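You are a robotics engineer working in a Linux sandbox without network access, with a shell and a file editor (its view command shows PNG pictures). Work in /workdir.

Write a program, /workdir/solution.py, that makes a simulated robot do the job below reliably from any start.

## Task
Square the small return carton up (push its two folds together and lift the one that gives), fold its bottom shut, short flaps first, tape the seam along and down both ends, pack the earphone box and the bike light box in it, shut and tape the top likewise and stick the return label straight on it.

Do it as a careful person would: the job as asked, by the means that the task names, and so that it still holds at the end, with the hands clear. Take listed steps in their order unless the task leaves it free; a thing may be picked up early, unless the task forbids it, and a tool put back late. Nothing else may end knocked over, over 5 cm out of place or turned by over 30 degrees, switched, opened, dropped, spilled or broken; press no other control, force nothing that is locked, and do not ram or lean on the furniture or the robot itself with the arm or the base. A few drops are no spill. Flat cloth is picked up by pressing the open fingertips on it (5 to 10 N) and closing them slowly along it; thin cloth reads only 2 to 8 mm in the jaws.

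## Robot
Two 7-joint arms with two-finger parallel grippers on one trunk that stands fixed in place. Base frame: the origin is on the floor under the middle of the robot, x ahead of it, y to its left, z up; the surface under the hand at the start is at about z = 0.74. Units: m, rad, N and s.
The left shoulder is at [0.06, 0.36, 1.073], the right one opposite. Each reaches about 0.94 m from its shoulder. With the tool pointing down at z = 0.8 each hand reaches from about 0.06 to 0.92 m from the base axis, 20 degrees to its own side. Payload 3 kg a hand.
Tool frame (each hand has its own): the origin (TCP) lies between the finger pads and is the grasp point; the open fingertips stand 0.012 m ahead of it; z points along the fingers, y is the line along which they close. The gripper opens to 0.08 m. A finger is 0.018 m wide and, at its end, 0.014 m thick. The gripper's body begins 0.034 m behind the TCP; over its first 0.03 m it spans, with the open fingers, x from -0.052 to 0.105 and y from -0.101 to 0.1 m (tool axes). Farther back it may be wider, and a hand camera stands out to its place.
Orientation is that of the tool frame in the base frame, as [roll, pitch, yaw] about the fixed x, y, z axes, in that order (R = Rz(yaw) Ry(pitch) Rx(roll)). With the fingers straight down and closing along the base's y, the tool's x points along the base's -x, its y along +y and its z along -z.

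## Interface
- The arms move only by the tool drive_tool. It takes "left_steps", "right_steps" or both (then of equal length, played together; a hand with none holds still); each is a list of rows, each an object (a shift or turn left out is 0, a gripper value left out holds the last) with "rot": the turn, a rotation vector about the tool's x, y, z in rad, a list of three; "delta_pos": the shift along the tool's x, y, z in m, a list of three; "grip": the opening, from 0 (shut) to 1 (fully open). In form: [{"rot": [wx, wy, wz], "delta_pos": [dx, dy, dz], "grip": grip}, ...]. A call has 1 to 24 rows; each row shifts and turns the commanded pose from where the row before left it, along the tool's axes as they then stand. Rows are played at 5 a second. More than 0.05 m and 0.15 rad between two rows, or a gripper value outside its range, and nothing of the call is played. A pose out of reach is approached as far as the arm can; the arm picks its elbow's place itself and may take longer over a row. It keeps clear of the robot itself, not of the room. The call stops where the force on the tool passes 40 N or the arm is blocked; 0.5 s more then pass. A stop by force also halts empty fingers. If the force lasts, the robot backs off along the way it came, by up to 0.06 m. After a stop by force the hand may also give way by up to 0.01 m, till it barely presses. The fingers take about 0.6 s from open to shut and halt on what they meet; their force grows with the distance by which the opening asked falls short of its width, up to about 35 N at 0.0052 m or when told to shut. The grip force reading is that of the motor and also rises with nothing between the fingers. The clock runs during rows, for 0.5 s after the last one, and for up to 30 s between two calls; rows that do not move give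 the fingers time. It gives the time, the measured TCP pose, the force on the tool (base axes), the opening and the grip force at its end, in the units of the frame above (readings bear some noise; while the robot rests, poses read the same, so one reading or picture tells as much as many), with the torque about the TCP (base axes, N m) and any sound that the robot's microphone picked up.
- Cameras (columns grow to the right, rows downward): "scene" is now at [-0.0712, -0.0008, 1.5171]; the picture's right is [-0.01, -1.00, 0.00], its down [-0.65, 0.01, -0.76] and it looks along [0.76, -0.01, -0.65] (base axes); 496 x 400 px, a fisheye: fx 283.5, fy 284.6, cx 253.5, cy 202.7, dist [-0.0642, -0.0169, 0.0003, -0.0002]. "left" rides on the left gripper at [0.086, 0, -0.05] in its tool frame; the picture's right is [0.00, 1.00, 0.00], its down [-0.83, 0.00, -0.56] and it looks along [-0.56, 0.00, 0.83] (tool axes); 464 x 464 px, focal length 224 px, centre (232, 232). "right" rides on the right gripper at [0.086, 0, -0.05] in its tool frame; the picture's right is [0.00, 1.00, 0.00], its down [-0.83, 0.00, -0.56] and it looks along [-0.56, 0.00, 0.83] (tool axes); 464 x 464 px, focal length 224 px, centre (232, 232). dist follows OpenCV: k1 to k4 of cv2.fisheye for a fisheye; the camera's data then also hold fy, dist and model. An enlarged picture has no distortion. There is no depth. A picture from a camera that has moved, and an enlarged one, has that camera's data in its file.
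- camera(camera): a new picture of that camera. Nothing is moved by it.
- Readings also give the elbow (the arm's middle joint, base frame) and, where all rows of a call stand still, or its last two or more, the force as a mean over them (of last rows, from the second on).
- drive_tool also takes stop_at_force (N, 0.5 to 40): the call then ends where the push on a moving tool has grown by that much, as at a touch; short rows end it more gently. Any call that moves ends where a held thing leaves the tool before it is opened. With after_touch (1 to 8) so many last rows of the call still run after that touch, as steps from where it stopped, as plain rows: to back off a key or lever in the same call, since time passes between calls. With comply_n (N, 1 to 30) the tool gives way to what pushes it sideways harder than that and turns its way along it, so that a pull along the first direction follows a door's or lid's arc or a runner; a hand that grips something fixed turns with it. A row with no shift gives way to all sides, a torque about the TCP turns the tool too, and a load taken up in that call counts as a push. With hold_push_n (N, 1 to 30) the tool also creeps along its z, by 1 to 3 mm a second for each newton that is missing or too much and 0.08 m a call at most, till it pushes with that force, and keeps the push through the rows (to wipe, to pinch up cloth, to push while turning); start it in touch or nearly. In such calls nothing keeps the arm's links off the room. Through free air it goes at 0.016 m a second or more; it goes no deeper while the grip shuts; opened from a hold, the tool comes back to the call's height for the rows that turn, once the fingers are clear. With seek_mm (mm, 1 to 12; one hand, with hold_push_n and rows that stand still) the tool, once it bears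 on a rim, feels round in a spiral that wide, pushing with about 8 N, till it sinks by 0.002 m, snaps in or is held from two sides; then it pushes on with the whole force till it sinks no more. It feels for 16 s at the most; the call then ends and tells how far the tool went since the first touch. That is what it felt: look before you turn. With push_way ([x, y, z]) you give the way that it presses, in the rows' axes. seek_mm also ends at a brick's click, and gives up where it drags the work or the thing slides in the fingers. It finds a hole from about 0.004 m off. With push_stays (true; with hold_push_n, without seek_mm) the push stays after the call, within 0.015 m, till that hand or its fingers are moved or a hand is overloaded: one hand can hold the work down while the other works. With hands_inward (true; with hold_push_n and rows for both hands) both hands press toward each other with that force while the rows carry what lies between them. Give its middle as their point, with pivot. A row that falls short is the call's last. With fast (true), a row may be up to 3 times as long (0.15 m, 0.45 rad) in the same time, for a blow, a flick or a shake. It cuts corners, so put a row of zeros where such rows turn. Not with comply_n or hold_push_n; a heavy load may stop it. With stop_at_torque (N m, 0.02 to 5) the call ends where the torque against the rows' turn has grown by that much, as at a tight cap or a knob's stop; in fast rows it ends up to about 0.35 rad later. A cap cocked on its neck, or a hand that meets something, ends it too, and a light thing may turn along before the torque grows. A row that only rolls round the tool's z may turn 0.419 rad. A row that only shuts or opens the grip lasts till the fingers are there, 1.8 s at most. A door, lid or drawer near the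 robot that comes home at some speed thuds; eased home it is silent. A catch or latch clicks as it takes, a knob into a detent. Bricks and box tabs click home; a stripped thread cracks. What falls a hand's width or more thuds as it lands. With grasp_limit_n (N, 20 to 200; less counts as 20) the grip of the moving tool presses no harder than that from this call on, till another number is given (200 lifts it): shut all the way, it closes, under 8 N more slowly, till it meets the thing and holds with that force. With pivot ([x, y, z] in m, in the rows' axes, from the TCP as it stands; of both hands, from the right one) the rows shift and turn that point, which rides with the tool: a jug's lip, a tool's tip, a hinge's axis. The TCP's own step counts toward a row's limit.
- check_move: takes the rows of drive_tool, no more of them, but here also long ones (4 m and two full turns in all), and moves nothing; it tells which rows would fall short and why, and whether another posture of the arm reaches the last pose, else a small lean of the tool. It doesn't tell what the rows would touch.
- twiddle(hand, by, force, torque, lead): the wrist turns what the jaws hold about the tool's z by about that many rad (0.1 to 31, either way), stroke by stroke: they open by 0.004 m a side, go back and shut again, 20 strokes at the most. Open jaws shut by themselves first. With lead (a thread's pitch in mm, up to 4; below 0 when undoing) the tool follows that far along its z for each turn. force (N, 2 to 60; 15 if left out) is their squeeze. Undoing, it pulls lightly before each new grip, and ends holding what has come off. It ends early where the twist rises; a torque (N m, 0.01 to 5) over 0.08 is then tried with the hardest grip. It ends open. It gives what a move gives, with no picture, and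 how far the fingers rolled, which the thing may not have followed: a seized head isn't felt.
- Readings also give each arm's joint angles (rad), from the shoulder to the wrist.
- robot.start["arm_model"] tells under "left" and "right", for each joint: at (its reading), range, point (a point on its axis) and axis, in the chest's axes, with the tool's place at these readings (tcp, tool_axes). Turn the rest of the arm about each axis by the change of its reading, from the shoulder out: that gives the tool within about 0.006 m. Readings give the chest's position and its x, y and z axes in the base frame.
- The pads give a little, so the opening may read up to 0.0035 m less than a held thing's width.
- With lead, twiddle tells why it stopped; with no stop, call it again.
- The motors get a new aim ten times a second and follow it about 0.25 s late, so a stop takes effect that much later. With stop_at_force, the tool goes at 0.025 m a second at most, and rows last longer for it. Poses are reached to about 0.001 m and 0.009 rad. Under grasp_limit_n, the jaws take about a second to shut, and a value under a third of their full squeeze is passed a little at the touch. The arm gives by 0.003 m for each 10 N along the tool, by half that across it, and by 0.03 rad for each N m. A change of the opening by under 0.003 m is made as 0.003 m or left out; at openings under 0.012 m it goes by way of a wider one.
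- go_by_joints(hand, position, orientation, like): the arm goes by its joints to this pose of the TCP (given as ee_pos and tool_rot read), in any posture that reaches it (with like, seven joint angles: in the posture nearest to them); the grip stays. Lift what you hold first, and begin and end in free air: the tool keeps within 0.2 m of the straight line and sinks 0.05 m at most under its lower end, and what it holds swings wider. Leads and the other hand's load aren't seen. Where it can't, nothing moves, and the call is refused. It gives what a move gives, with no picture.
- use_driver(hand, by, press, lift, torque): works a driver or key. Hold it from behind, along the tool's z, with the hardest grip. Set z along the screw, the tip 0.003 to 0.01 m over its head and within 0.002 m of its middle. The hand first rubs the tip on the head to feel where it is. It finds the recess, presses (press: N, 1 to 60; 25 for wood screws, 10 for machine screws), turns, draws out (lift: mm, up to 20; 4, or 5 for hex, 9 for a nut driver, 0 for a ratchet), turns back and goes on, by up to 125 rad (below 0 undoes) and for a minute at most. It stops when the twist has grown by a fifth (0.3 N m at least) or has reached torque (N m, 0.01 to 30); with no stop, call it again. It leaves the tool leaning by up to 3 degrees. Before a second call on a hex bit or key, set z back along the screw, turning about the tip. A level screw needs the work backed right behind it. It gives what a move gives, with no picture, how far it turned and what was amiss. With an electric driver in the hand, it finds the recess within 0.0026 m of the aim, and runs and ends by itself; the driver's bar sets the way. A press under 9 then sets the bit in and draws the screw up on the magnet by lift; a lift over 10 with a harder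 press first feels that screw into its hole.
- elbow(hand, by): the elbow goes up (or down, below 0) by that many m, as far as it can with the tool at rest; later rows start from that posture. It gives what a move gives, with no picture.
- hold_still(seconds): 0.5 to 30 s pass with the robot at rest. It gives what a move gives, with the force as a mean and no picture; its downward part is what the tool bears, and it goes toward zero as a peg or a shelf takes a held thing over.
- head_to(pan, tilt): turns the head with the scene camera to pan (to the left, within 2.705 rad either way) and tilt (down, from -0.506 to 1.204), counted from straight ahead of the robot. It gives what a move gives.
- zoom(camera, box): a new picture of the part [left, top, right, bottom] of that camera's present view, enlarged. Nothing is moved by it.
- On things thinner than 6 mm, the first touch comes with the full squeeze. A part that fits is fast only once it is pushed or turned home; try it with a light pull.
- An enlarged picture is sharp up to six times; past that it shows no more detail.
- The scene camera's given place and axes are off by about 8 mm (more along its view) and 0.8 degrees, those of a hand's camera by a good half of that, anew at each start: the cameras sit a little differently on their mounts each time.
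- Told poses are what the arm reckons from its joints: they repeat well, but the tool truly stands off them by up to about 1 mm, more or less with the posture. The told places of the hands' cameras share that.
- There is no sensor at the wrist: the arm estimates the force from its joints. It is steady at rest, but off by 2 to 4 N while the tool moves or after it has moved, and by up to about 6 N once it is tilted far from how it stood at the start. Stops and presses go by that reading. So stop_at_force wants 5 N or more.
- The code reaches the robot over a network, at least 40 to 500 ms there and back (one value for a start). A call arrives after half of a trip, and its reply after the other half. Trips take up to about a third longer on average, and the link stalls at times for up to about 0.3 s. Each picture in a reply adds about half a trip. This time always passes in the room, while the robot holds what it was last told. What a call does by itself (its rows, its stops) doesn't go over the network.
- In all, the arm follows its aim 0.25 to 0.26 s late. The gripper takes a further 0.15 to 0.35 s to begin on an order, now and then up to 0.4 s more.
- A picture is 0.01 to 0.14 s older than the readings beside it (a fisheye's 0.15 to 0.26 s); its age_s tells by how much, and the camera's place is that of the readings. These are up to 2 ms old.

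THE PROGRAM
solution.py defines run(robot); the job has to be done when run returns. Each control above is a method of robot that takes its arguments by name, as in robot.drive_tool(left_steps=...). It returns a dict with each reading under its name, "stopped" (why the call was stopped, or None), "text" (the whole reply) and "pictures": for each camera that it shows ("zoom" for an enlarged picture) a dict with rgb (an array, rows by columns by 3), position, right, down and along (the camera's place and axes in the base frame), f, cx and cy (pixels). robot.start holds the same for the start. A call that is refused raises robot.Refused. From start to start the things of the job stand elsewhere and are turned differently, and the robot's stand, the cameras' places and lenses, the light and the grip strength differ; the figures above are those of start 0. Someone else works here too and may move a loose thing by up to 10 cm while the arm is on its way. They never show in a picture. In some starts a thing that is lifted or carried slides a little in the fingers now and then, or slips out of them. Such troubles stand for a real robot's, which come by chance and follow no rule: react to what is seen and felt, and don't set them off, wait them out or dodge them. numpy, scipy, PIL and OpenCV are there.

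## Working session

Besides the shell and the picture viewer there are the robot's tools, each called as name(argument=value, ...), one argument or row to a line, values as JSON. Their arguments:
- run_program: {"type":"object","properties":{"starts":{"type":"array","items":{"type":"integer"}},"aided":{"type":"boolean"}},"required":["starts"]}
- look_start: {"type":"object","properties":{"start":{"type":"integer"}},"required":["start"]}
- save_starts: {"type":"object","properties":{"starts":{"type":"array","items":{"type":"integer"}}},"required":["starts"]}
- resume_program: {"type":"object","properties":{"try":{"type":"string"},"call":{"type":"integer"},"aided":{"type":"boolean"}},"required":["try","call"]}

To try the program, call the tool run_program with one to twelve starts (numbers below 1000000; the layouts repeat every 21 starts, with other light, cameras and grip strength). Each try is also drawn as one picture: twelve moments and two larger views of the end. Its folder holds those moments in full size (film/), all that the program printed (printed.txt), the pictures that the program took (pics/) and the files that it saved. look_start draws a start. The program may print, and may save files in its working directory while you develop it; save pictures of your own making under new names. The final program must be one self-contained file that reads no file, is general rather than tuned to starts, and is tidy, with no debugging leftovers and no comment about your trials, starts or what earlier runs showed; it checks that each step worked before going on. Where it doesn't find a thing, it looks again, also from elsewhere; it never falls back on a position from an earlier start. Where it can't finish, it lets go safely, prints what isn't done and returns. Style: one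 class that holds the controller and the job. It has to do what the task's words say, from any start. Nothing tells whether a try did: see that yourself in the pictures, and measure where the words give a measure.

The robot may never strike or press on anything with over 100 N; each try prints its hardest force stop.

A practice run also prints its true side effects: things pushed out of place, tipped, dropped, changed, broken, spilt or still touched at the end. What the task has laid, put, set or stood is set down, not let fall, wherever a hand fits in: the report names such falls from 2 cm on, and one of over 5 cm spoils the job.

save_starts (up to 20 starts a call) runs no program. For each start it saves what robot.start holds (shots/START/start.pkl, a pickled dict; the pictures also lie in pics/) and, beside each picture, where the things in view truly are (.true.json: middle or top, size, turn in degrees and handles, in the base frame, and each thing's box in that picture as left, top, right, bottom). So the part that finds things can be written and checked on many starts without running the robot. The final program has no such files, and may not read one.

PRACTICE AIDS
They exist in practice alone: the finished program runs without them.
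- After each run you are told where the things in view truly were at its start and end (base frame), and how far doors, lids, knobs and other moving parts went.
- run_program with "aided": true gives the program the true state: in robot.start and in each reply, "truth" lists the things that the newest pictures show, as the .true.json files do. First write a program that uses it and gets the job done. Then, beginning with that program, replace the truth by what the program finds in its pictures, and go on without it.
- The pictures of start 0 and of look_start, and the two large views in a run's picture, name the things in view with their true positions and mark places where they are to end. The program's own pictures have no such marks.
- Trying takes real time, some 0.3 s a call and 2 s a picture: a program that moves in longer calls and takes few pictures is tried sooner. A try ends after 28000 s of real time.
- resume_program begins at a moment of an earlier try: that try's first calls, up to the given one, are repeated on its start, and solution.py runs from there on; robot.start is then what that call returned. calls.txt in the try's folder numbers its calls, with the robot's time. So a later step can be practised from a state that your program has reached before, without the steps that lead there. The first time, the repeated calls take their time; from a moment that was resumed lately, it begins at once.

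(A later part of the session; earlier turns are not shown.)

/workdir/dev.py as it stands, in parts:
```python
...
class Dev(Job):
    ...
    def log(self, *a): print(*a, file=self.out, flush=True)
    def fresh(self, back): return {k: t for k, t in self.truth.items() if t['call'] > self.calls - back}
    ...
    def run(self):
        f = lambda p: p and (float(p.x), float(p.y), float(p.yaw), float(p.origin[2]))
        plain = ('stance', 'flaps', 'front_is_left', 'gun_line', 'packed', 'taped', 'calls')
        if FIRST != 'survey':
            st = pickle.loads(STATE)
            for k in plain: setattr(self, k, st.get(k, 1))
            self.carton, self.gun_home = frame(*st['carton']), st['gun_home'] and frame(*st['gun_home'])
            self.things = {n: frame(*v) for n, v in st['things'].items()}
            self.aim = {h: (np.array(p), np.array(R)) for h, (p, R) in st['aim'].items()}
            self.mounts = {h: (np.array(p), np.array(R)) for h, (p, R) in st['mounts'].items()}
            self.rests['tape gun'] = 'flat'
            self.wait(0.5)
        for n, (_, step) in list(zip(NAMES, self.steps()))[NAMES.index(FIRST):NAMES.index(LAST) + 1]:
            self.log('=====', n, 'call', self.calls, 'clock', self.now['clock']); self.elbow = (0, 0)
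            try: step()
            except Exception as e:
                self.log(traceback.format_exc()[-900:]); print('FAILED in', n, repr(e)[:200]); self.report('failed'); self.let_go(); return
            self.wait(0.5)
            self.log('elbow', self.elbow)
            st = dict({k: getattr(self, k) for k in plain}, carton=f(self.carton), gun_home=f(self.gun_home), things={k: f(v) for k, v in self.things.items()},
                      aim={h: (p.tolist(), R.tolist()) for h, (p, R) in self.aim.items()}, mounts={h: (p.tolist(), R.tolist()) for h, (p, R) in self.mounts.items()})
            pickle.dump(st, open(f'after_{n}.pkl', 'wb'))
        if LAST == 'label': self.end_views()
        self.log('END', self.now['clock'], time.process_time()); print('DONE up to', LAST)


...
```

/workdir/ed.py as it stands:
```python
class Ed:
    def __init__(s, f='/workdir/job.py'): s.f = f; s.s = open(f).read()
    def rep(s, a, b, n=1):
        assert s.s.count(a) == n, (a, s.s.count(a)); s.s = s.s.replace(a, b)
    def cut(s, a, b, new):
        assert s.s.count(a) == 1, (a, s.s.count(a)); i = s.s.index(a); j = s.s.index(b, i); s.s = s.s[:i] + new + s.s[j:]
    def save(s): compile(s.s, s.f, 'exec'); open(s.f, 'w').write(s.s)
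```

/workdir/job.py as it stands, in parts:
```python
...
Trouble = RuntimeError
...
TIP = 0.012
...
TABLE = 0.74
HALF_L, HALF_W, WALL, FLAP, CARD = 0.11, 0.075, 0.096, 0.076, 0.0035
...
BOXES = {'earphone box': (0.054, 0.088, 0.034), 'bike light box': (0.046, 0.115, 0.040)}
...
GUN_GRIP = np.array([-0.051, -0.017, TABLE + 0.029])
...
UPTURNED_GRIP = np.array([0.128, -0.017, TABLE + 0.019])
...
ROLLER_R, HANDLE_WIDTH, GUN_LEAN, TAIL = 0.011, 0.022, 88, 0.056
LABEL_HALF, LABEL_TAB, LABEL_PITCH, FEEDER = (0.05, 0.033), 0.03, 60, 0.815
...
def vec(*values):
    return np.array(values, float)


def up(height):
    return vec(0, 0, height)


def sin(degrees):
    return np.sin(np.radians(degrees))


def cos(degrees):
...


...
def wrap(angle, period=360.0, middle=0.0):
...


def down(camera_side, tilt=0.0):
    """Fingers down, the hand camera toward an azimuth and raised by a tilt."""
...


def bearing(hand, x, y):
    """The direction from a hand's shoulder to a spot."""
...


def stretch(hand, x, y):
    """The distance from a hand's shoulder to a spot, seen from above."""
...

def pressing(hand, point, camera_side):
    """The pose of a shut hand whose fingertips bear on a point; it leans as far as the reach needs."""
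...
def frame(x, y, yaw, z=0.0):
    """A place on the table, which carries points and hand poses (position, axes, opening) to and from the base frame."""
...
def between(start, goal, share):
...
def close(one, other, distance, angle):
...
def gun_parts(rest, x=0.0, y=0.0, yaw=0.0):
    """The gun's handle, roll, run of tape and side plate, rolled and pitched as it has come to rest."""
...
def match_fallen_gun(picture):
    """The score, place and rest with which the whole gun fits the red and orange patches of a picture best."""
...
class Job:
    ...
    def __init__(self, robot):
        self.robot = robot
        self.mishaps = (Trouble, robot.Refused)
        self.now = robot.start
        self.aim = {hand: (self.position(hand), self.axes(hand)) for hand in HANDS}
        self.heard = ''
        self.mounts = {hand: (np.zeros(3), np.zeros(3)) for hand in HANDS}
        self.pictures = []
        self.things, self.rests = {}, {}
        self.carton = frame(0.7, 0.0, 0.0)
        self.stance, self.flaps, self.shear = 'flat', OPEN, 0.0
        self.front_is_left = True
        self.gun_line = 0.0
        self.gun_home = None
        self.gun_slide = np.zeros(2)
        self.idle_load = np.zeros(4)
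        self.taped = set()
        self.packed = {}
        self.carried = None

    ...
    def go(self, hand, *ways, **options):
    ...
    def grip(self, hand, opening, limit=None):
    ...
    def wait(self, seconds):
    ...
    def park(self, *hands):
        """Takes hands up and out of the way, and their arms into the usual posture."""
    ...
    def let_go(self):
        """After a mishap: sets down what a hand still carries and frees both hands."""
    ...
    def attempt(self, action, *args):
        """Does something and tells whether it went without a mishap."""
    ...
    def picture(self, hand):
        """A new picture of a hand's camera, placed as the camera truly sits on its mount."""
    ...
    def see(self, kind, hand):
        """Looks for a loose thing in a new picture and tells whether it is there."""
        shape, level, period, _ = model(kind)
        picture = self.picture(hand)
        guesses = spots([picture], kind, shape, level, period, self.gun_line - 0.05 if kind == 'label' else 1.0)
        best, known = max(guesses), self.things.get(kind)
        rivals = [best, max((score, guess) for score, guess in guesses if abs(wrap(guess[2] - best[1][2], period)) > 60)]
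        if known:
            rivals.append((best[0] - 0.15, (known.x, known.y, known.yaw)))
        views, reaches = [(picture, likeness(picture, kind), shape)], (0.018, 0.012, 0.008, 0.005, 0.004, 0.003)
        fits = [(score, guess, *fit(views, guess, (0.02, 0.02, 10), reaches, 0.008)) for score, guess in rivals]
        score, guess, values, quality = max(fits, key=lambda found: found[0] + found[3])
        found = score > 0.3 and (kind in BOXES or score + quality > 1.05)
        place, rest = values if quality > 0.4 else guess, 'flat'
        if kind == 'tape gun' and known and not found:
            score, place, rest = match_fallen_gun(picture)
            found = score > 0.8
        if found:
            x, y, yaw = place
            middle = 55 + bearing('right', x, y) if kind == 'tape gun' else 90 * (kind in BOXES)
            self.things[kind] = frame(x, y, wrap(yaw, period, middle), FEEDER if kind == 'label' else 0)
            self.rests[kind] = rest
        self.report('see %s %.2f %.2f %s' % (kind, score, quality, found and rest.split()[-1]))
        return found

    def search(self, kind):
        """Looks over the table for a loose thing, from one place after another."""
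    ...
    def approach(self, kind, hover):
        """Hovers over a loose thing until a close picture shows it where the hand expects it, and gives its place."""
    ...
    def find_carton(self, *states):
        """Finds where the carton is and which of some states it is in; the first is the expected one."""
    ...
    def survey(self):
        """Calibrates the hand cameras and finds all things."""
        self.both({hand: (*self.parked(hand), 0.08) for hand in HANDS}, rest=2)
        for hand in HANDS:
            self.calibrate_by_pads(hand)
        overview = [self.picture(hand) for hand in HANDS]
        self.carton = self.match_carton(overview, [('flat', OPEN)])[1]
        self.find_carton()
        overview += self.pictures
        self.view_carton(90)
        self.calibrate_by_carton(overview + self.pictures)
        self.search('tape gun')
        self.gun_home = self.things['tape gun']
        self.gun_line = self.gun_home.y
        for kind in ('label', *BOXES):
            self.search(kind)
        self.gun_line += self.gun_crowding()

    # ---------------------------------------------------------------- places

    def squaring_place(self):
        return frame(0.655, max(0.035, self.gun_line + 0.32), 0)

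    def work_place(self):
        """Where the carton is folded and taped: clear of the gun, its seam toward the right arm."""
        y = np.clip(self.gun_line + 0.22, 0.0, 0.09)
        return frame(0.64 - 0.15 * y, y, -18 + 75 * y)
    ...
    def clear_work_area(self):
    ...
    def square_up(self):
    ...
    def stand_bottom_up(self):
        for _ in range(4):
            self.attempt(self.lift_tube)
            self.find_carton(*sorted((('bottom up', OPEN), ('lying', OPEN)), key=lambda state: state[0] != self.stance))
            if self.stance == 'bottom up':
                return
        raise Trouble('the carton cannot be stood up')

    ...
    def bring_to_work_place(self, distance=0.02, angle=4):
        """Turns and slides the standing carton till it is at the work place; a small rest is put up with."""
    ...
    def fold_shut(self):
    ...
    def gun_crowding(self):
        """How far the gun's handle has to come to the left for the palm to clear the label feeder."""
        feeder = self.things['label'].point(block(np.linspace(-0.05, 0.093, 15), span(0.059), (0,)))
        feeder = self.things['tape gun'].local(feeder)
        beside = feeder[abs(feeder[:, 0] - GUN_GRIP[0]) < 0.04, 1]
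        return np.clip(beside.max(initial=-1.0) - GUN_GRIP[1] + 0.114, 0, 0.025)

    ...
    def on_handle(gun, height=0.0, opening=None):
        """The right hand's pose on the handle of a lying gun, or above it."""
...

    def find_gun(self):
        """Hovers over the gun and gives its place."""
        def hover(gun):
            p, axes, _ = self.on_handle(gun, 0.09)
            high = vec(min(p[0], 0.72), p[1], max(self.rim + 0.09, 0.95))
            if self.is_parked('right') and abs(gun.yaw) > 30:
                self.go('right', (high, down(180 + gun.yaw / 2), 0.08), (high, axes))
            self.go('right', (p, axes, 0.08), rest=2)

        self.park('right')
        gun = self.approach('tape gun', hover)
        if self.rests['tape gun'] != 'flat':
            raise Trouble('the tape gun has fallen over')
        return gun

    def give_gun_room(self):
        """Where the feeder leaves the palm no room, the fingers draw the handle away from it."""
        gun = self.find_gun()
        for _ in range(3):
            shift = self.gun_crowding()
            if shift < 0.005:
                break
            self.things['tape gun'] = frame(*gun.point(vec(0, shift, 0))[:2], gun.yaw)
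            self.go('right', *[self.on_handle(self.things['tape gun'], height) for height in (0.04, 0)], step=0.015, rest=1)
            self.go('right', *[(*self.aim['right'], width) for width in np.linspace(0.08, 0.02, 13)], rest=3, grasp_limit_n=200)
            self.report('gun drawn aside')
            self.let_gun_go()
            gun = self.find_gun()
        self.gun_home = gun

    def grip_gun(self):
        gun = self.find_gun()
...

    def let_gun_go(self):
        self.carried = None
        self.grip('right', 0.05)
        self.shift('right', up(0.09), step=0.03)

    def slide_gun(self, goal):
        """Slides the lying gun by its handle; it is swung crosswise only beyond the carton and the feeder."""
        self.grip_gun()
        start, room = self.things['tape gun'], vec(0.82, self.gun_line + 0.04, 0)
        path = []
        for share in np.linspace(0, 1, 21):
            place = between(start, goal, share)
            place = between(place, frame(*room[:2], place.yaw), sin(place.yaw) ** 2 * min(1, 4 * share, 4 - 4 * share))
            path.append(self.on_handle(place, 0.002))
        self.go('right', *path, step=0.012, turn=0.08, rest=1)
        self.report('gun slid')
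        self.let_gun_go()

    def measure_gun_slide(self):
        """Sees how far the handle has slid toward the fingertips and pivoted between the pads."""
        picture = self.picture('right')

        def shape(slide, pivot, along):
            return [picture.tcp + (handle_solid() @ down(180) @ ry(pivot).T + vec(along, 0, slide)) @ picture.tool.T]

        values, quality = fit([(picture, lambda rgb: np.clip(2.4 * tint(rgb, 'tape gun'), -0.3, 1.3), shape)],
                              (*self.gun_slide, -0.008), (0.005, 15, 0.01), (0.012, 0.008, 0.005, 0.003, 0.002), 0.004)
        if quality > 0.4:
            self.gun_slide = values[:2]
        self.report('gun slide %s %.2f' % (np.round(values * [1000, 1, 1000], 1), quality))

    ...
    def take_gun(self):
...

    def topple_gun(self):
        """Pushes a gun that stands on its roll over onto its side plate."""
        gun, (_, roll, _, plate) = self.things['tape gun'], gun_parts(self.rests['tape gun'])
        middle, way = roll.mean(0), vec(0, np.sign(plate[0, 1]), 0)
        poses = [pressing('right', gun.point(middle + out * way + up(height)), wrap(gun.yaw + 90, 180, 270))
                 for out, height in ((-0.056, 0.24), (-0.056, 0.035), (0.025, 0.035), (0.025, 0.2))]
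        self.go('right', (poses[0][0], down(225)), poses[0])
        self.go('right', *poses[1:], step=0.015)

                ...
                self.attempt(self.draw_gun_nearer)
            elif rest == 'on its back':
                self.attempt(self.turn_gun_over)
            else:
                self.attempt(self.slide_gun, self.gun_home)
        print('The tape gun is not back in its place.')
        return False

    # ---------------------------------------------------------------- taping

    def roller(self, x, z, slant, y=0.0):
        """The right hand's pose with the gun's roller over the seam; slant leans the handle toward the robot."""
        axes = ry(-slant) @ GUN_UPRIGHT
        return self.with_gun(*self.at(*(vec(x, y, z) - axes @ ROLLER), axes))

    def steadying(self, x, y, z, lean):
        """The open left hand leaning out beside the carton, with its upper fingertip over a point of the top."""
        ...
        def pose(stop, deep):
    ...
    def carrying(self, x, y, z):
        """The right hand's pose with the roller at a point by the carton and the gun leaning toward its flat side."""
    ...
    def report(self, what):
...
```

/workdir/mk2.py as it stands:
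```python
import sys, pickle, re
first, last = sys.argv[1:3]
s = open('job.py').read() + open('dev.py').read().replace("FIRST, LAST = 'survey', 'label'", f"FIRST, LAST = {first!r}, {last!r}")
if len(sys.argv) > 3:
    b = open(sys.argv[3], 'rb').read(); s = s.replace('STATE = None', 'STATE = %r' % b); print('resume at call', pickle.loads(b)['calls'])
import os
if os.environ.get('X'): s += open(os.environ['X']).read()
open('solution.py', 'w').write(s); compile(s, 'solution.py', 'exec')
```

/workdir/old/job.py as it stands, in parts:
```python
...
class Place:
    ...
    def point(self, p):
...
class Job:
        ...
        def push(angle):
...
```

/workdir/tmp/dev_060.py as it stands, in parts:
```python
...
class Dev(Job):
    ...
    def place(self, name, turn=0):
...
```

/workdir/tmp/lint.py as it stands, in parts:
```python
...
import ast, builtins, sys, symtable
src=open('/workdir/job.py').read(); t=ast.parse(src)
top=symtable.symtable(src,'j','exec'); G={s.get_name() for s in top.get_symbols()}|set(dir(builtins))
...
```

```bash
cd /workdir && cp job.py tmp/job_074.py && cat > tmp/e1.py <<'EOF'
import sys; sys.path.insert(0,'/workdir')
from ed import Ed
e=Ed()
e.cut("        if kind == 'tape gun' and known and not found:","        self.report('see %s","""        if kind == 'tape gun' and known and score + quality < 1.35:
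            match = match_fallen_gun(picture)
            if match[0] > 0.85:
                found, (_, place, rest) = True, match
        if found:
            x, y, yaw = place
            self.things[kind] = frame(x, y, wrap(yaw, period, 90 * (kind in BOXES)), FEEDER if kind == 'label' else 0)
            self.rests[kind] = rest
""")
e.cut("        self.search('tape gun')\n        self.gun_home","    # ---------------------------------------------------------------- places","""        self.search('tape gun')
        gun = self.things['tape gun']
        self.gun_home = gun
        for kind in ('label', *BOXES):
            self.search(kind)
        self.gun_home = frame(*gun.point(vec(0, self.gun_crowding(), 0))[:2], gun.yaw)

""")
e.rep("        self.gun_line = 0.0\n        self.gun_home = None\n","        self.gun_home = frame(0.0, 0.0, 0.0)\n")
e.rep("return np.clip(beside.max(initial=-1.0) - GUN_GRIP[1] + 0.114, 0, 0.025)","return max(0.0, beside.max(initial=-1.0) - GUN_GRIP[1] + 0.114)")
e.cut("    def find_gun(self):","    def let_gun_go(self):",'''    def find_gun(self):
        """Hovers over the gun and gives its place."""
        def hover(gun):
            if self.rests['tape gun'] != 'flat' or not close(gun, self.gun_home, 0.05, 20):
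                raise Trouble('the tape gun does not lie in its place')
            self.go('right', self.on_handle(gun, 0.09, 0.08), rest=2)

        self.park('right')
        return self.approach('tape gun', hover)

    def grip_gun(self):
        """Grips the gun's handle; where the feeder leaves the palm no room, the fingers first draw it aside."""
        gun = self.find_gun()
        for _ in range(3):
            shift = min(self.gun_crowding(), 0.025)
            if shift < 0.007:
                break
            self.things['tape gun'] = frame(*gun.point(vec(0, shift, 0))[:2], gun.yaw)
            self.go('right', *[self.on_handle(self.things['tape gun'], height) for height in (0.04, 0)], step=0.015, rest=1)
            self.go('right', *[(*self.aim['right'], width) for width in np.linspace(0.08, 0.02, 13)], rest=3, grasp_limit_n=200)
            self.report('gun drawn aside')
            self.let_gun_go()
            gun = self.find_gun()
        self.go('right', self.on_handle(gun, 0.04, 0.05), self.on_handle(gun), step=0.015, rest=1)
        self.grip('right', 0.0, limit=200)
        self.gun_slide = np.zeros(2)
        self.report('gun gripped')
        if abs(self.opening('right') - HANDLE_WIDTH) > 0.004:
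            raise Trouble('the tape gun is not in the hand')

''')
e.cut("    def slide_gun(self, goal):","    def measure_gun_slide(self):","")
e.cut("    def topple_gun(self):","    # ---------------------------------------------------------------- taping",'''    def reach_over(self, pose, side):
        """Takes the right hand from its parking pose to where it stands off a pose along its fingers."""
        p, axes, opening = pose
        self.go('right', (vec(0.6, p[1], 1.08), down(90 + side / 2), opening), (p - 0.1 * axes[:, 2] + up(0.03), axes), slack=0.04)

    def topple_gun(self):
        """Tips a gun that stands on its roll over onto its side plate, with a rising push."""
        gun, (_, roll, _, plate) = self.things['tape gun'], gun_parts(self.rests['tape gun'])
        way, side = vec(0, np.sign(plate[0, 1] - roll[:, 1].mean()), 0), wrap(gun.yaw + 90, 180, 250)
        poses = [pressing('right', gun.point(roll.mean(0) + out * way + up(height)), side)
                 for out, height in ((-0.058, 0.008), (-0.042, 0.008), (-0.002, 0.054), (0.035, 0.054))]
        self.reach_over(poses[0], side)
        self.go('right', *poses, step=0.008, slack=0.04)
        self.shift('right', -0.08 * poses[-1][1][:, 2], slack=0.04)

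    def drag_gun(self, goal):
        """Presses on the roll of the lying gun and slides it to a place; its handle swings round away from the feeder."""
        gun, rest = self.things['tape gun'], self.rests['tape gun']
        roll, turn = gun_parts(rest)[1], wrap(goal.yaw - gun.yaw, 360, 130 if rest == 'flat' else -60)
        (x, y, _), (goal_x, goal_y, _) = gun.point(roll.mean(0)), goal.point(roll.mean(0))
        side = bearing('right', x, y) + (360 if turn < 25 or stretch('right', x, y) > 0.85 else 180)
        start = frame(x - np.clip(stretch('right', x, y) - 0.89, 0, 0.028), y, side)
        end = frame(goal_x, goal_y, min(side + turn, 392))

        def on_roll(place, height):
            lean = np.clip((stretch('right', place.x, place.y) - 0.76) / 0.0026, 0, 68)
            axes = down(place.yaw, lean * cos(place.yaw - bearing('right', place.x, place.y)))
            tip = place.point(up(roll[:, 2].max() + height + np.interp(lean, [0, 35, 68], [0, 0.004, -0.005])))
            return tip - TIP * axes[:, 2], axes, 0.055

        self.reach_over(on_roll(start, 0.025), side)
        self.go('right', on_roll(start, 0.025), step=0.02, slack=0.04)
        self.go('right', on_roll(start, -0.006), step=0.005, rest=2, slack=0.04)
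        self.report('gun pressed')
        self.go('right', *[on_roll(between(start, end, share), -0.006) for share in np.linspace(0.1, 1, 10)], step=0.012, turn=0.08)
        self.report('gun drawn')
        self.shift('right', up(0.04) - 0.06 * self.aim['right'][1][:, 2], step=0.02, slack=0.04)

    def turn_gun_over(self):
        """Takes an upturned gun by the end of its handle, lets it hang and lays it down on its other side."""
        gun, head = self.things['tape gun'], frame(0.84, self.gun_home.y + 0.025, 0)

        def on_end(height):
            return gun.pose(UPTURNED_GRIP + up(height), down(180), 0.06)

        def over_head(angle, lift=0.0):
            tilt = np.interp(angle, [10, 35, 90], [-35, -60, 0])
            return head.pose(vec(-0.28 * sin(angle), 0, TABLE + 0.029 + 0.265 * cos(angle) + lift), down(180, tilt))

        self.reach_over(on_end(0), 180)
        self.go('right', on_end(0), step=0.015, rest=1)
        self.grip('right', 0.0, limit=20)
        self.report('gun gripped by its end')
        if abs(self.opening('right') - HANDLE_WIDTH) > 0.004:
            raise Trouble('the tape gun is not in the hand')
        self.go('right', (vec(0.72, head.y, TABLE + 0.31), down(180)), over_head(10, 0.02), step=0.02, turn=0.1)
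        self.report('gun hangs')
        self.go('right', *[over_head(angle) for angle in range(10, 91, 10)], step=0.02, turn=0.1, rest=1)
        self.report('gun turned over')
        self.let_gun_go()

    def tidy_gun(self):
        """Sees to it that the gun lies in its place, also after a fall, and tells whether it does."""
        home, work = self.gun_home, self.work_place()
        for tries_left in range(12, -1, -1):
            seen = self.attempt(self.search, 'tape gun')
            gun, rest = self.things['tape gun'], self.rests['tape gun']
            if seen and rest == 'flat' and close(gun, home, 0.02, 8):
                return True
            aside = frame(work.x, np.clip(gun.y + 0.22, work.y + 0.13, 0.23), work.yaw)
            lane = frame(0.73 if rest == 'flat' else 0.68, home.y + 0.03, 0)
            if tries_left and self.carton.y < aside.y - 0.03:
                self.attempt(self.slide_carton, aside)
            elif not (seen and tries_left):
                break
            elif rest == 'flat':
                self.attempt(self.drag_gun, home if abs(gun.yaw - home.yaw) < 25 else lane)
            elif rest != 'on its back':
                self.attempt(self.topple_gun)
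            elif close(gun, lane, 0.035, 20):
                self.attempt(self.turn_gun_over)
            else:
                self.attempt(self.drag_gun, lane)
            self.find_carton()
        print('The tape gun is not back in its place.')
        return False

''')
e.rep("        if self.stance == 'bottom up':\n            self.attempt(self.give_gun_room)\n","")
e.s=e.s.replace('self.gun_line','self.gun_home.y')
e.save()
d=Ed('/workdir/dev.py'); d.rep("'gun_line', ",""); d.save()
EOF
python3 tmp/e1.py; python3 tmp/lint.py; cat > x_drop.py <<'EOF'


def run(robot):
    d = Dev(robot); d.survey(); d.clear_work_area(); d.square_up(); d.stand_bottom_up(); d.fold_shut()
    rng = np.random.default_rng(int(abs(d.gun_home.x) * 1e6))
    def carry(k):
        d.take_gun()
        a, b = d.carrying(HALF_L + 0.06, -0.17, -TAIL), d.roller(HALF_L + 0.04, -TAIL, 6)
        s = rng.uniform(.2, .8)
        mid = (a[0] * (1 - s) + b[0] * s, a[1] @ Rotation.from_rotvec(Rotation.from_matrix(a[1].T @ b[1]).as_rotvec() * s).as_matrix())
        if k == 1: d.go('right', a, step=0.03)
        if k == 2: d.go('right', d.carrying(0.01, -0.17, 0.03), step=0.03)
        if k == 3: d.go('right', d.carrying(0.1, -0.19, -0.05), step=0.03)
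        if k == 4: d.go('right', a, mid, step=0.03)
        if k == 5: d.go('right', d.carrying(HALF_L + 0.06, -0.17, 0.03), step=0.03)
    for k in rng.permutation(6):
        ok = d.attempt(carry, k)
        d.log('DROP', k, ok)
        if ok:
            d.grip('right', 0.05); d.wait(1); d.carried = None
            d.let_go()
        d.find_carton()
        ok = d.attempt(d.search, 'tape gun'); g = d.things['tape gun']
        if not ok: d.picture('right')
        d.log('   LANDED', d.calls, int(ok), d.rests['tape gun'], round(g.x, 3), round(g.y - d.gun_home.y, 3), round(g.yaw), d.fresh(3).get('red tape gun'))
        if not d.tidy_gun(): d.log('STUCK'); return
        d.bring_to_work_place()
    d.log('elbow', d.elbow)
EOF
cat > dr.sh <<'EOF'
#!/bin/bash
for d in runs/$1_start*; do echo "== $d"; sed -n '/= tape1\|> carry/,$p' $d/log.txt | grep "DROP\|LANDED\|STUCK\|MISHAP\|> [a-z_]*gun[a-z_]* \|^elbow\|> slide" | sed -E "s/\{'name.*//; s/ None//; s/ +#[0-9]+$//; s/ \(the readings.*one//; s/; the commanded.*one//; s/^ +//; s/> //; s/'//g" | tr '\n' ';' | sed 's/DROP/\nDROP/g'; echo; done
EOF
chmod +x dr.sh; X=x_drop.py python3 mk2.py survey label
```

```text
missing attrs set() unused {'run', 'set_down', '__init__'}
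unused globals {'run'}
long lines []
```

run_program(
  starts=[1,3,4,13],
  aided=true,
)

```text
start 1: the program ran to its end; ended at 1200 s after 577 calls; force stops 2, the hardest at 40 N; side effects: none; picture: runs/075_start1/film.png
truly, at the start (base frame, m): small return carton middle [0.658, 0.227, 0.742], turned -62.0 degrees; earphone box middle [0.612, 0.441, 0.757], turned 65.0 degrees; small return carton inside top [0.621, 0.207, 0.818], turned -62.0 degrees; bike light box middle [0.643, 0.555, 0.76], turned -48.0 degrees; return label middle [0.635, -0.325, 0.815], turned -113.0 degrees; small return carton back bottom flap middle [0.653, 0.055, 0.751], turned to 0.0 degrees (shut 90.0, open 0.0); small return carton left bottom flap middle [0.569, 0.219, 0.748], turned to 0.0 degrees (shut 90.0, open 0.0); small return carton left wall middle [0.642, 0.258, 0.748], turned to 2.0 degrees (shut 90.0, open 0.0); small return carton front bottom flap middle [0.582, 0.187, 0.742], turned to 0.0 degrees (shut 90.0, open 0.0); small return carton back wall middle [0.729, 0.095, 0.751], turned to 178.0 degrees (shut 90.0, open 0.0); small return carton left top flap middle [0.714, 0.297, 0.748], turned to 0.0 degrees (shut 90.0, open 0.0); small return carton back top flap middle [0.805, 0.136, 0.751], turned to 0.0 degrees (shut 90.0, open 0.0); small return carton front top flap middle [0.734, 0.268, 0.742], turned to 0.0 degrees (shut 90.0, open 0.0)
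truly, at the end (base frame, m): small return carton middle [0.649, 0.272, 0.864], turned 167.0 degrees; earphone box middle [0.76, 0.499, 0.757], turned 0.0 degrees; bike light box middle [0.643, 0.555, 0.76], turned -48.0 degrees; return label middle [0.635, -0.325, 0.815], turned -113.0 degrees; small return carton front bottom flap middle [0.642, 0.243, 0.936], turned to 51.5 degrees (shut 90.0, open 0.0); small return carton right bottom flap middle [0.556, 0.213, 0.909], turned to 88.7 degrees (shut 90.0, open 0.0); small return carton back bottom flap middle [0.615, 0.153, 0.936], turned to 51.2 degrees (shut 90.0, open 0.0); small return carton right wall middle [0.52, 0.223, 0.864], turned to 87.4 degrees (shut 90.0, open 0.0); small return carton left bottom flap middle [0.701, 0.183, 0.909], turned to 88.7 degrees (shut 90.0, open 0.0); small return carton back wall middle [0.608, 0.124, 0.864], turned to 92.6 degrees (shut 90.0, open 0.0); small return carton right top flap middle [0.52, 0.223, 0.782], turned to 0.0 degrees (shut 90.0, open 0.0); small return carton front top flap middle [0.649, 0.271, 0.778], turned to 1.2 degrees (shut 90.0, open 0.0); label feeder middle [0.665, -0.338, 0.777], turned -113.0 degrees
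truly, parts that move: small return carton back bottom flap turns from 90 (shut) to 0 (open) degrees: 0 at the start, -2.1 to 89.4 on the way, 51.2 at the end; small return carton left bottom flap turns from 90 (shut) to 0 (open) degrees: 0 at the start, -0.5 to 122.8 on the way, 88.7 at the end; small return carton left wall turns from 90 (shut) to 0 (open) degrees: 2 at the start, 2 to 135 on the way, 87.4 at the end; small return carton front bottom flap turns from 90 (shut) to 0 (open) degrees: 0 at the start, 0 to 89.4 on the way, 51.5 at the end; small return carton back wall turns from 90 (shut) to 0 (open) degrees: 178 at the start, 45 to 178 on the way, 92.6 at the end; small return carton left top flap turns from 90 (shut) to 0 (open) degrees: 0 at the start, 0 to 0.3 on the way, 0.3 at the end; small return carton back top flap turns from 90 (shut) to 0 (open) degrees: 0 at the start, -0.2 to 0.3 on the way, 0 at the end; small return carton front top flap turns from 90 (shut) to 0 (open) degrees: 0 at the start, 0 to 1.6 on the way, 1.2 at the end
Mishap: stopped in row 6 (right hand): the force on the tool passed its limit at 40 N (the readings are from after the stop); the commanded pose is now the measured one
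Mishap: stopped in row 5 (right hand): the force on the tool passed its limit at 40 N (the readings are from after the stop); the commanded pose is now the measured one
The tape gun is not back in its place.

start 3: the program crashed; ended at 1281 s after 654 calls; force stops 0; side effects: none; picture: runs/075_start3/film.png
truly, at the start (base frame, m): earphone box middle [0.612, 0.407, 0.757], turned 27.0 degrees; small return carton inside top [0.653, 0.105, 0.818], turned -90.0 degrees; bike light box middle [0.892, 0.083, 0.76], turned -93.0 degrees; return label middle [0.738, -0.425, 0.815], turned -90.0 degrees; red tape gun middle [0.719, -0.262, 0.769], turned 0.0 degrees; small return carton back bottom flap middle [0.609, -0.045, 0.751], turned to 0.0 degrees (shut 90.0, open 0.0); small return carton back wall middle [0.695, -0.045, 0.751], turned to 178.0 degrees (shut 90.0, open 0.0); small return carton left bottom flap middle [0.613, 0.14, 0.748], turned to 0.0 degrees (shut 90.0, open 0.0); small return carton back top flap middle [0.781, -0.045, 0.751], turned to 0.0 degrees (shut 90.0, open 0.0); small return carton front bottom flap middle [0.609, 0.105, 0.742], turned to 0.0 degrees (shut 90.0, open 0.0); label feeder middle [0.771, -0.425, 0.777], turned -90.0 degrees; small return carton left wall middle [0.695, 0.14, 0.748], turned to 2.0 degrees (shut 90.0, open 0.0); small return carton left top flap middle [0.777, 0.14, 0.748], turned to 0.0 degrees (shut 90.0, open 0.0); small return carton front top flap middle [0.781, 0.105, 0.742], turned to 0.0 degrees (shut 90.0, open 0.0)
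truly, at the end (base frame, m): small return carton middle [0.621, 0.087, 0.864], turned 162.0 degrees; earphone box middle [0.629, 0.445, 0.757], turned 0.0 degrees; bike light box middle [0.76, 0.446, 0.76], turned 0.0 degrees; return label middle [0.738, -0.425, 0.815], turned -90.0 degrees; small return carton front bottom flap middle [0.612, 0.059, 0.937], turned to 50.2 degrees (shut 90.0, open 0.0); small return carton back bottom flap middle [0.583, -0.031, 0.937], turned to 50.0 degrees (shut 90.0, open 0.0); small return carton right bottom flap middle [0.527, 0.037, 0.91], turned to 86.9 degrees (shut 90.0, open 0.0); small return carton back wall middle [0.574, -0.059, 0.864], turned to 90.1 degrees (shut 90.0, open 0.0); small return carton left bottom flap middle [0.667, -0.009, 0.91], turned to 87.0 degrees (shut 90.0, open 0.0); small return carton right wall middle [0.491, 0.048, 0.864], turned to 89.9 degrees (shut 90.0, open 0.0); small return carton back top flap middle [0.574, -0.059, 0.778], turned to -0.1 degrees (shut 90.0, open 0.0); small return carton front top flap middle [0.621, 0.087, 0.778], turned to 0.8 degrees (shut 90.0, open 0.0); small return carton right top flap middle [0.491, 0.049, 0.782], turned to -0.0 degrees (shut 90.0, open 0.0); small return carton left top flap middle [0.703, -0.02, 0.782], turned to 1.4 degrees (shut 90.0, open 0.0)
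truly, parts that move: small return carton back bottom flap turns from 90 (shut) to 0 (open) degrees: 0 at the start, -3.7 to 88.2 on the way, 50 at the end; small return carton back wall turns from 90 (shut) to 0 (open) degrees: 178 at the start, 45 to 178 on the way, 90.1 at the end; small return carton left bottom flap turns from 90 (shut) to 0 (open) degrees: 0 at the start, 0 to 123.2 on the way, 87 at the end; small return carton back top flap turns from 90 (shut) to 0 (open) degrees: 0 at the start, -0.4 to 0.4 on the way, -0.1 at the end; small return carton front bottom flap turns from 90 (shut) to 0 (open) degrees: 0 at the start, -2.5 to 89 on the way, 50.2 at the end; small return carton left wall turns from 90 (shut) to 0 (open) degrees: 2 at the start, 2 to 135 on the way, 89.9 at the end; small return carton left top flap turns from 90 (shut) to 0 (open) degrees: 0 at the start, 0 to 1.4 on the way, 1.4 at the end; small return carton front top flap turns from 90 (shut) to 0 (open) degrees: 0 at the start, -0.1 to 3.1 on the way, 0.8 at the end
Mishap: stopped in row 10 (left hand): the held thing left the tool; the commanded pose is now the measured one
Traceback (most recent call last):
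  File "solution.py", line 1830, in run
    d.bring_to_work_place()
    ~~~~~~~~~~~~~~~~~~~~~^^
  File "solution.py", line 990, in bring_to_work_place
    raise Trouble('the carton cannot be brought to its place')
RuntimeError: the carton cannot be brought to its place

start 4: the program ran to its end; ended at 758 s after 431 calls; force stops 0; side effects: none; picture: runs/075_start4/film.png
truly, at the start (base frame, m): small return carton middle [0.655, 0.216, 0.742], turned -69.0 degrees; earphone box middle [0.607, 0.414, 0.757], turned -32.0 degrees; small return carton inside top [0.615, 0.2, 0.818], turned -69.0 degrees; bike light box middle [0.798, 0.469, 0.76], turned -116.0 degrees; return label middle [0.718, -0.36, 0.815], turned -64.0 degrees; small return carton back bottom flap middle [0.629, 0.045, 0.751], turned to 0.0 degrees (shut 90.0, open 0.0); small return carton right bottom flap middle [0.646, 0.013, 0.744], turned to -0.0 degrees (shut 90.0, open 0.0); small return carton back wall middle [0.709, 0.076, 0.751], turned to 178.0 degrees (shut 90.0, open 0.0); red tape gun middle [0.738, -0.129, 0.769], turned -5.0 degrees; small return carton front bottom flap middle [0.574, 0.184, 0.742], turned to 0.0 degrees (shut 90.0, open 0.0); small return carton left bottom flap middle [0.565, 0.218, 0.748], turned to 0.0 degrees (shut 90.0, open 0.0); small return carton left wall middle [0.642, 0.248, 0.748], turned to 2.0 degrees (shut 90.0, open 0.0); small return carton back top flap middle [0.79, 0.108, 0.751], turned to 0.0 degrees (shut 90.0, open 0.0); label feeder middle [0.748, -0.346, 0.777], turned -64.0 degrees; small return carton left top flap middle [0.719, 0.278, 0.748], turned to 0.0 degrees (shut 90.0, open 0.0)
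truly, at the end (base frame, m): small return carton middle [0.597, 0.329, 0.864], turned 177.0 degrees; earphone box middle [0.63, 0.524, 0.757], turned 0.0 degrees; bike light box middle [0.76, 0.523, 0.76], turned 180.0 degrees; return label middle [0.718, -0.36, 0.815], turned -64.0 degrees; small return carton front bottom flap middle [0.596, 0.3, 0.937], turned to 50.2 degrees (shut 90.0, open 0.0); small return carton right bottom flap middle [0.517, 0.255, 0.909], turned to 88.7 degrees (shut 90.0, open 0.0); small return carton back bottom flap middle [0.585, 0.205, 0.937], turned to 50.1 degrees (shut 90.0, open 0.0); small return carton right wall middle [0.479, 0.258, 0.864], turned to 87.6 degrees (shut 90.0, open 0.0); small return carton left bottom flap middle [0.664, 0.251, 0.909], turned to 88.7 degrees (shut 90.0, open 0.0); small return carton back wall middle [0.584, 0.176, 0.864], turned to 92.4 degrees (shut 90.0, open 0.0); small return carton right top flap middle [0.479, 0.258, 0.782], turned to 0.0 degrees (shut 90.0, open 0.0); small return carton front top flap middle [0.597, 0.328, 0.778], turned to 1.5 degrees (shut 90.0, open 0.0); small return carton back top flap middle [0.584, 0.175, 0.778], turned to -1.4 degrees (shut 90.0, open 0.0); small return carton left top flap middle [0.702, 0.247, 0.782], turned to -0.0 degrees (shut 90.0, open 0.0); red tape gun middle [0.753, 0.228, 0.817], turned -77.0 degrees
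truly, parts that move: small return carton back bottom flap turns from 90 (shut) to 0 (open) degrees: 0 at the start, -5.5 to 87.8 on the way, 50.1 at the end; small return carton right bottom flap turns from 90 (shut) to 0 (open) degrees: -0 at the start, -0 to 115.7 on the way, 88.7 at the end; small return carton back wall turns from 90 (shut) to 0 (open) degrees: 178 at the start, 45 to 178 on the way, 92.4 at the end; small return carton front bottom flap turns from 90 (shut) to 0 (open) degrees: 0 at the start, -3.6 to 87.9 on the way, 50.2 at the end; small return carton left bottom flap turns from 90 (shut) to 0 (open) degrees: 0 at the start, 0 to 121.3 on the way, 88.7 at the end; small return carton left wall turns from 90 (shut) to 0 (open) degrees: 2 at the start, 2 to 135 on the way, 87.6 at the end; small return carton back top flap turns from 90 (shut) to 0 (open) degrees: 0 at the start, -1.4 to 0.6 on the way, -1.4 at the end; small return carton left top flap turns from 90 (shut) to 0 (open) degrees: 0 at the start, 0 to 0 on the way, -0 at the end
Mishap: stopped in row 5 (left hand): the held thing left the tool; the commanded pose is now the measured one
Mishap: stopped in row 12 (right hand): the held thing left the tool; the commanded pose is now the measured one
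Mishap: the tape gun is not to be seen
Mishap: the tape gun is not to be seen
Mishap: the right hand cannot reach its aim
Mishap: the tape gun is not to be seen
The tape gun is not back in its place.

start 13: the program crashed; ended at 278 s after 151 calls; force stops 2, the hardest at 41 N; side effects: none; picture: runs/075_start13/film.png
truly, at the start (base frame, m): earphone box middle [0.706, 0.36, 0.757], turned -84.0 degrees; small return carton inside top [0.644, 0.176, 0.818], turned -95.0 degrees; bike light box middle [0.847, 0.348, 0.76], turned 47.0 degrees; return label middle [0.693, -0.391, 0.815], turned -73.0 degrees; small return carton right wall middle [0.67, -0.013, 0.744], turned to 2.0 degrees (shut 90.0, open 0.0); small return carton right bottom flap middle [0.588, -0.005, 0.744], turned to -0.0 degrees (shut 90.0, open 0.0); small return carton back wall middle [0.673, 0.023, 0.751], turned to 178.0 degrees (shut 90.0, open 0.0); small return carton back bottom flap middle [0.587, 0.03, 0.751], turned to 0.0 degrees (shut 90.0, open 0.0); small return carton back top flap middle [0.759, 0.015, 0.751], turned to 0.0 degrees (shut 90.0, open 0.0); label feeder middle [0.725, -0.381, 0.777], turned -73.0 degrees; red tape gun middle [0.878, -0.22, 0.769], turned 1.0 degrees; small return carton left bottom flap middle [0.607, 0.214, 0.748], turned to 0.0 degrees (shut 90.0, open 0.0); small return carton front bottom flap middle [0.6, 0.179, 0.742], turned to 0.0 degrees (shut 90.0, open 0.0); small return carton left wall middle [0.689, 0.207, 0.748], turned to 2.0 degrees (shut 90.0, open 0.0); small return carton front top flap middle [0.772, 0.165, 0.742], turned to 0.0 degrees (shut 90.0, open 0.0)
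truly, at the end (base frame, m): small return carton middle [0.637, 0.102, 0.864], turned 171.0 degrees; earphone box middle [0.63, 0.445, 0.757], turned 0.0 degrees; small return carton inside top [0.624, 0.026, 0.906], turned 171.0 degrees; bike light box middle [0.76, 0.446, 0.76], turned -1.0 degrees; return label middle [0.693, -0.391, 0.815], turned -73.0 degrees; small return carton front bottom flap middle [0.637, 0.106, 0.95], turned to -6.4 degrees (shut 90.0, open 0.0); small return carton back bottom flap middle [0.6, -0.055, 0.95], turned to -11.1 degrees (shut 90.0, open 0.0); small return carton right bottom flap middle [0.535, 0.039, 0.935], turned to 45.1 degrees (shut 90.0, open 0.0); small return carton right wall middle [0.508, 0.045, 0.864], turned to 85.6 degrees (shut 90.0, open 0.0); small return carton left bottom flap middle [0.704, 0.015, 0.936], turned to 43.2 degrees (shut 90.0, open 0.0); small return carton back wall middle [0.601, -0.048, 0.864], turned to 94.4 degrees (shut 90.0, open 0.0); small return carton left wall middle [0.729, 0.009, 0.864], turned to 85.6 degrees (shut 90.0, open 0.0); small return carton right top flap middle [0.508, 0.045, 0.782], turned to 0.0 degrees (shut 90.0, open 0.0); small return carton front top flap middle [0.636, 0.101, 0.778], turned to 1.3 degrees (shut 90.0, open 0.0); small return carton back top flap middle [0.601, -0.047, 0.778], turned to 1.0 degrees (shut 90.0, open 0.0)
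truly, parts that move: small return carton right wall turns from 90 (shut) to 0 (open) degrees: 2 at the start, 2 to 85.7 on the way, 85.6 at the end; small return carton right bottom flap turns from 90 (shut) to 0 (open) degrees: -0 at the start, -0.8 to 78.3 on the way, 45.1 at the end; small return carton back wall turns from 90 (shut) to 0 (open) degrees: 178 at the start, 45.1 to 178 on the way, 94.4 at the end; small return carton back bottom flap turns from 90 (shut) to 0 (open) degrees: 0 at the start, -21.7 to 0.1 on the way, -11.1 at the end; small return carton back top flap turns from 90 (shut) to 0 (open) degrees: 0 at the start, -1.3 to 1.2 on the way, 1 at the end; small return carton left bottom flap turns from 90 (shut) to 0 (open) degrees: 0 at the start, -0.4 to 75.4 on the way, 43.2 at the end; small return carton front bottom flap turns from 90 (shut) to 0 (open) degrees: 0 at the start, -15.2 to 0 on the way, -6.4 at the end; small return carton left wall turns from 90 (shut) to 0 (open) degrees: 2 at the start, 2 to 134.9 on the way, 85.6 at the end
Mishap: stopped in row 14 (right hand): the force on the tool passed its limit at 40 N (the readings are from after the stop); the commanded pose is now the measured one
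Mishap: stopped in row 4 (right hand): the force on the tool passed its limit at 41 N (the readings are from after the stop); the commanded pose is now the measured one
Mishap: the left hand cannot reach its aim
Mishap: a short flap has jammed
Traceback (most recent call last):
  File "solution.py", line 1807, in run
    d = Dev(robot); d.survey(); d.clear_work_area(); d.square_up(); d.stand_bottom_up(); d.fold_shut()
                                                                                         ~~~~~~~~~~~^^
  File "solution.py", line 1079, in fold_shut
    self.bend_flaps(self.fold_short_flaps, (long_flap, long_flap, SHORT_FOLD, SHORT_FOLD))
    ~~~~~~~~~~~~~~~^^^^^^^^^^^^^^^^^^^^^^^^^^^^^^^^^^^^^^^^^^^^^^^^^^^^^^^^^^^^^^^^^^^^^^^
  File "solution.py", line 1074, in bend_flaps
    raise Trouble('the flaps do not stay as they are bent')
RuntimeError: the flaps do not stay as they are bent
```

```bash
cd /workdir; ./dr.sh 075
```

```text
== runs/075_start1

DROP 5 True;LANDED 159 1 on its back 0.888 0.161 69;slide_carton;drag_gun;turn_gun_over;drag_gun;slide_carton;
DROP 1 True;LANDED 266 1 on its back 0.829 0.156 98;slide_carton;drag_gun;drag_gun;turn_gun_over;drag_gun;slide_carton;
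DROP 0 True;LANDED 385 1 flat 0.708 0.047 -34;slide_carton;drag_gun;drag_gun;drag_gun;drag_gun;drag_gun;drag_gun;drag_gun;drag_gun;!! MISHAP stopped in row 6 (right hand): the force on the tool passed its limit at 40 N [drag_gun, go, move];drag_gun;drag_gun;drag_gun;!! MISHAP stopped in row 5 (right hand): the force on the tool passed its limit at 40 N [drag_gun, go, move];STUCK;
== runs/075_start13

== runs/075_start3

DROP 4 True;LANDED 224 1 on its back 0.885 0.198 68;slide_carton;drag_gun;turn_gun_over;drag_gun;slide_carton;
DROP 0 True;LANDED 330 1 flat 0.688 -0.027 -13 ;slide_carton;drag_gun;slide_carton;
DROP 2 True;LANDED 402 1 on its back 0.666 0.096 13 ;drag_gun;turn_gun_over;drag_gun;slide_carton;
DROP 5 True;LANDED 499 1 flat 0.892 0.211 -147;slide_carton;drag_gun;drag_gun;drag_gun;drag_gun;slide_carton;slide_carton;slide_carton;slide_carton;slide_carton;slide_carton;slide_carton;
== runs/075_start4
!! MISHAP stopped in row 12 (right hand): the held thing left the tool [carry, take_gun, go, move];
DROP 1 False;LANDED 181 1 flat 0.708 0.055 -5;slide_carton;drag_gun;slide_carton;
DROP 0 True;LANDED 249 1 flat 0.7 0.023 -40;slide_carton;drag_gun;drag_gun;slide_carton;
DROP 4 True;!! MISHAP the tape gun is not to be seen [search];LANDED 351 0 flat 0.738 0.001 -4 ;!! MISHAP the tape gun is not to be seen [search];slide_carton;topple_gun;topple_gun;!! MISHAP the right hand cannot reach its aim [topple_gun, go, move];!! MISHAP the tape gun is not to be seen [search];STUCK;
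```

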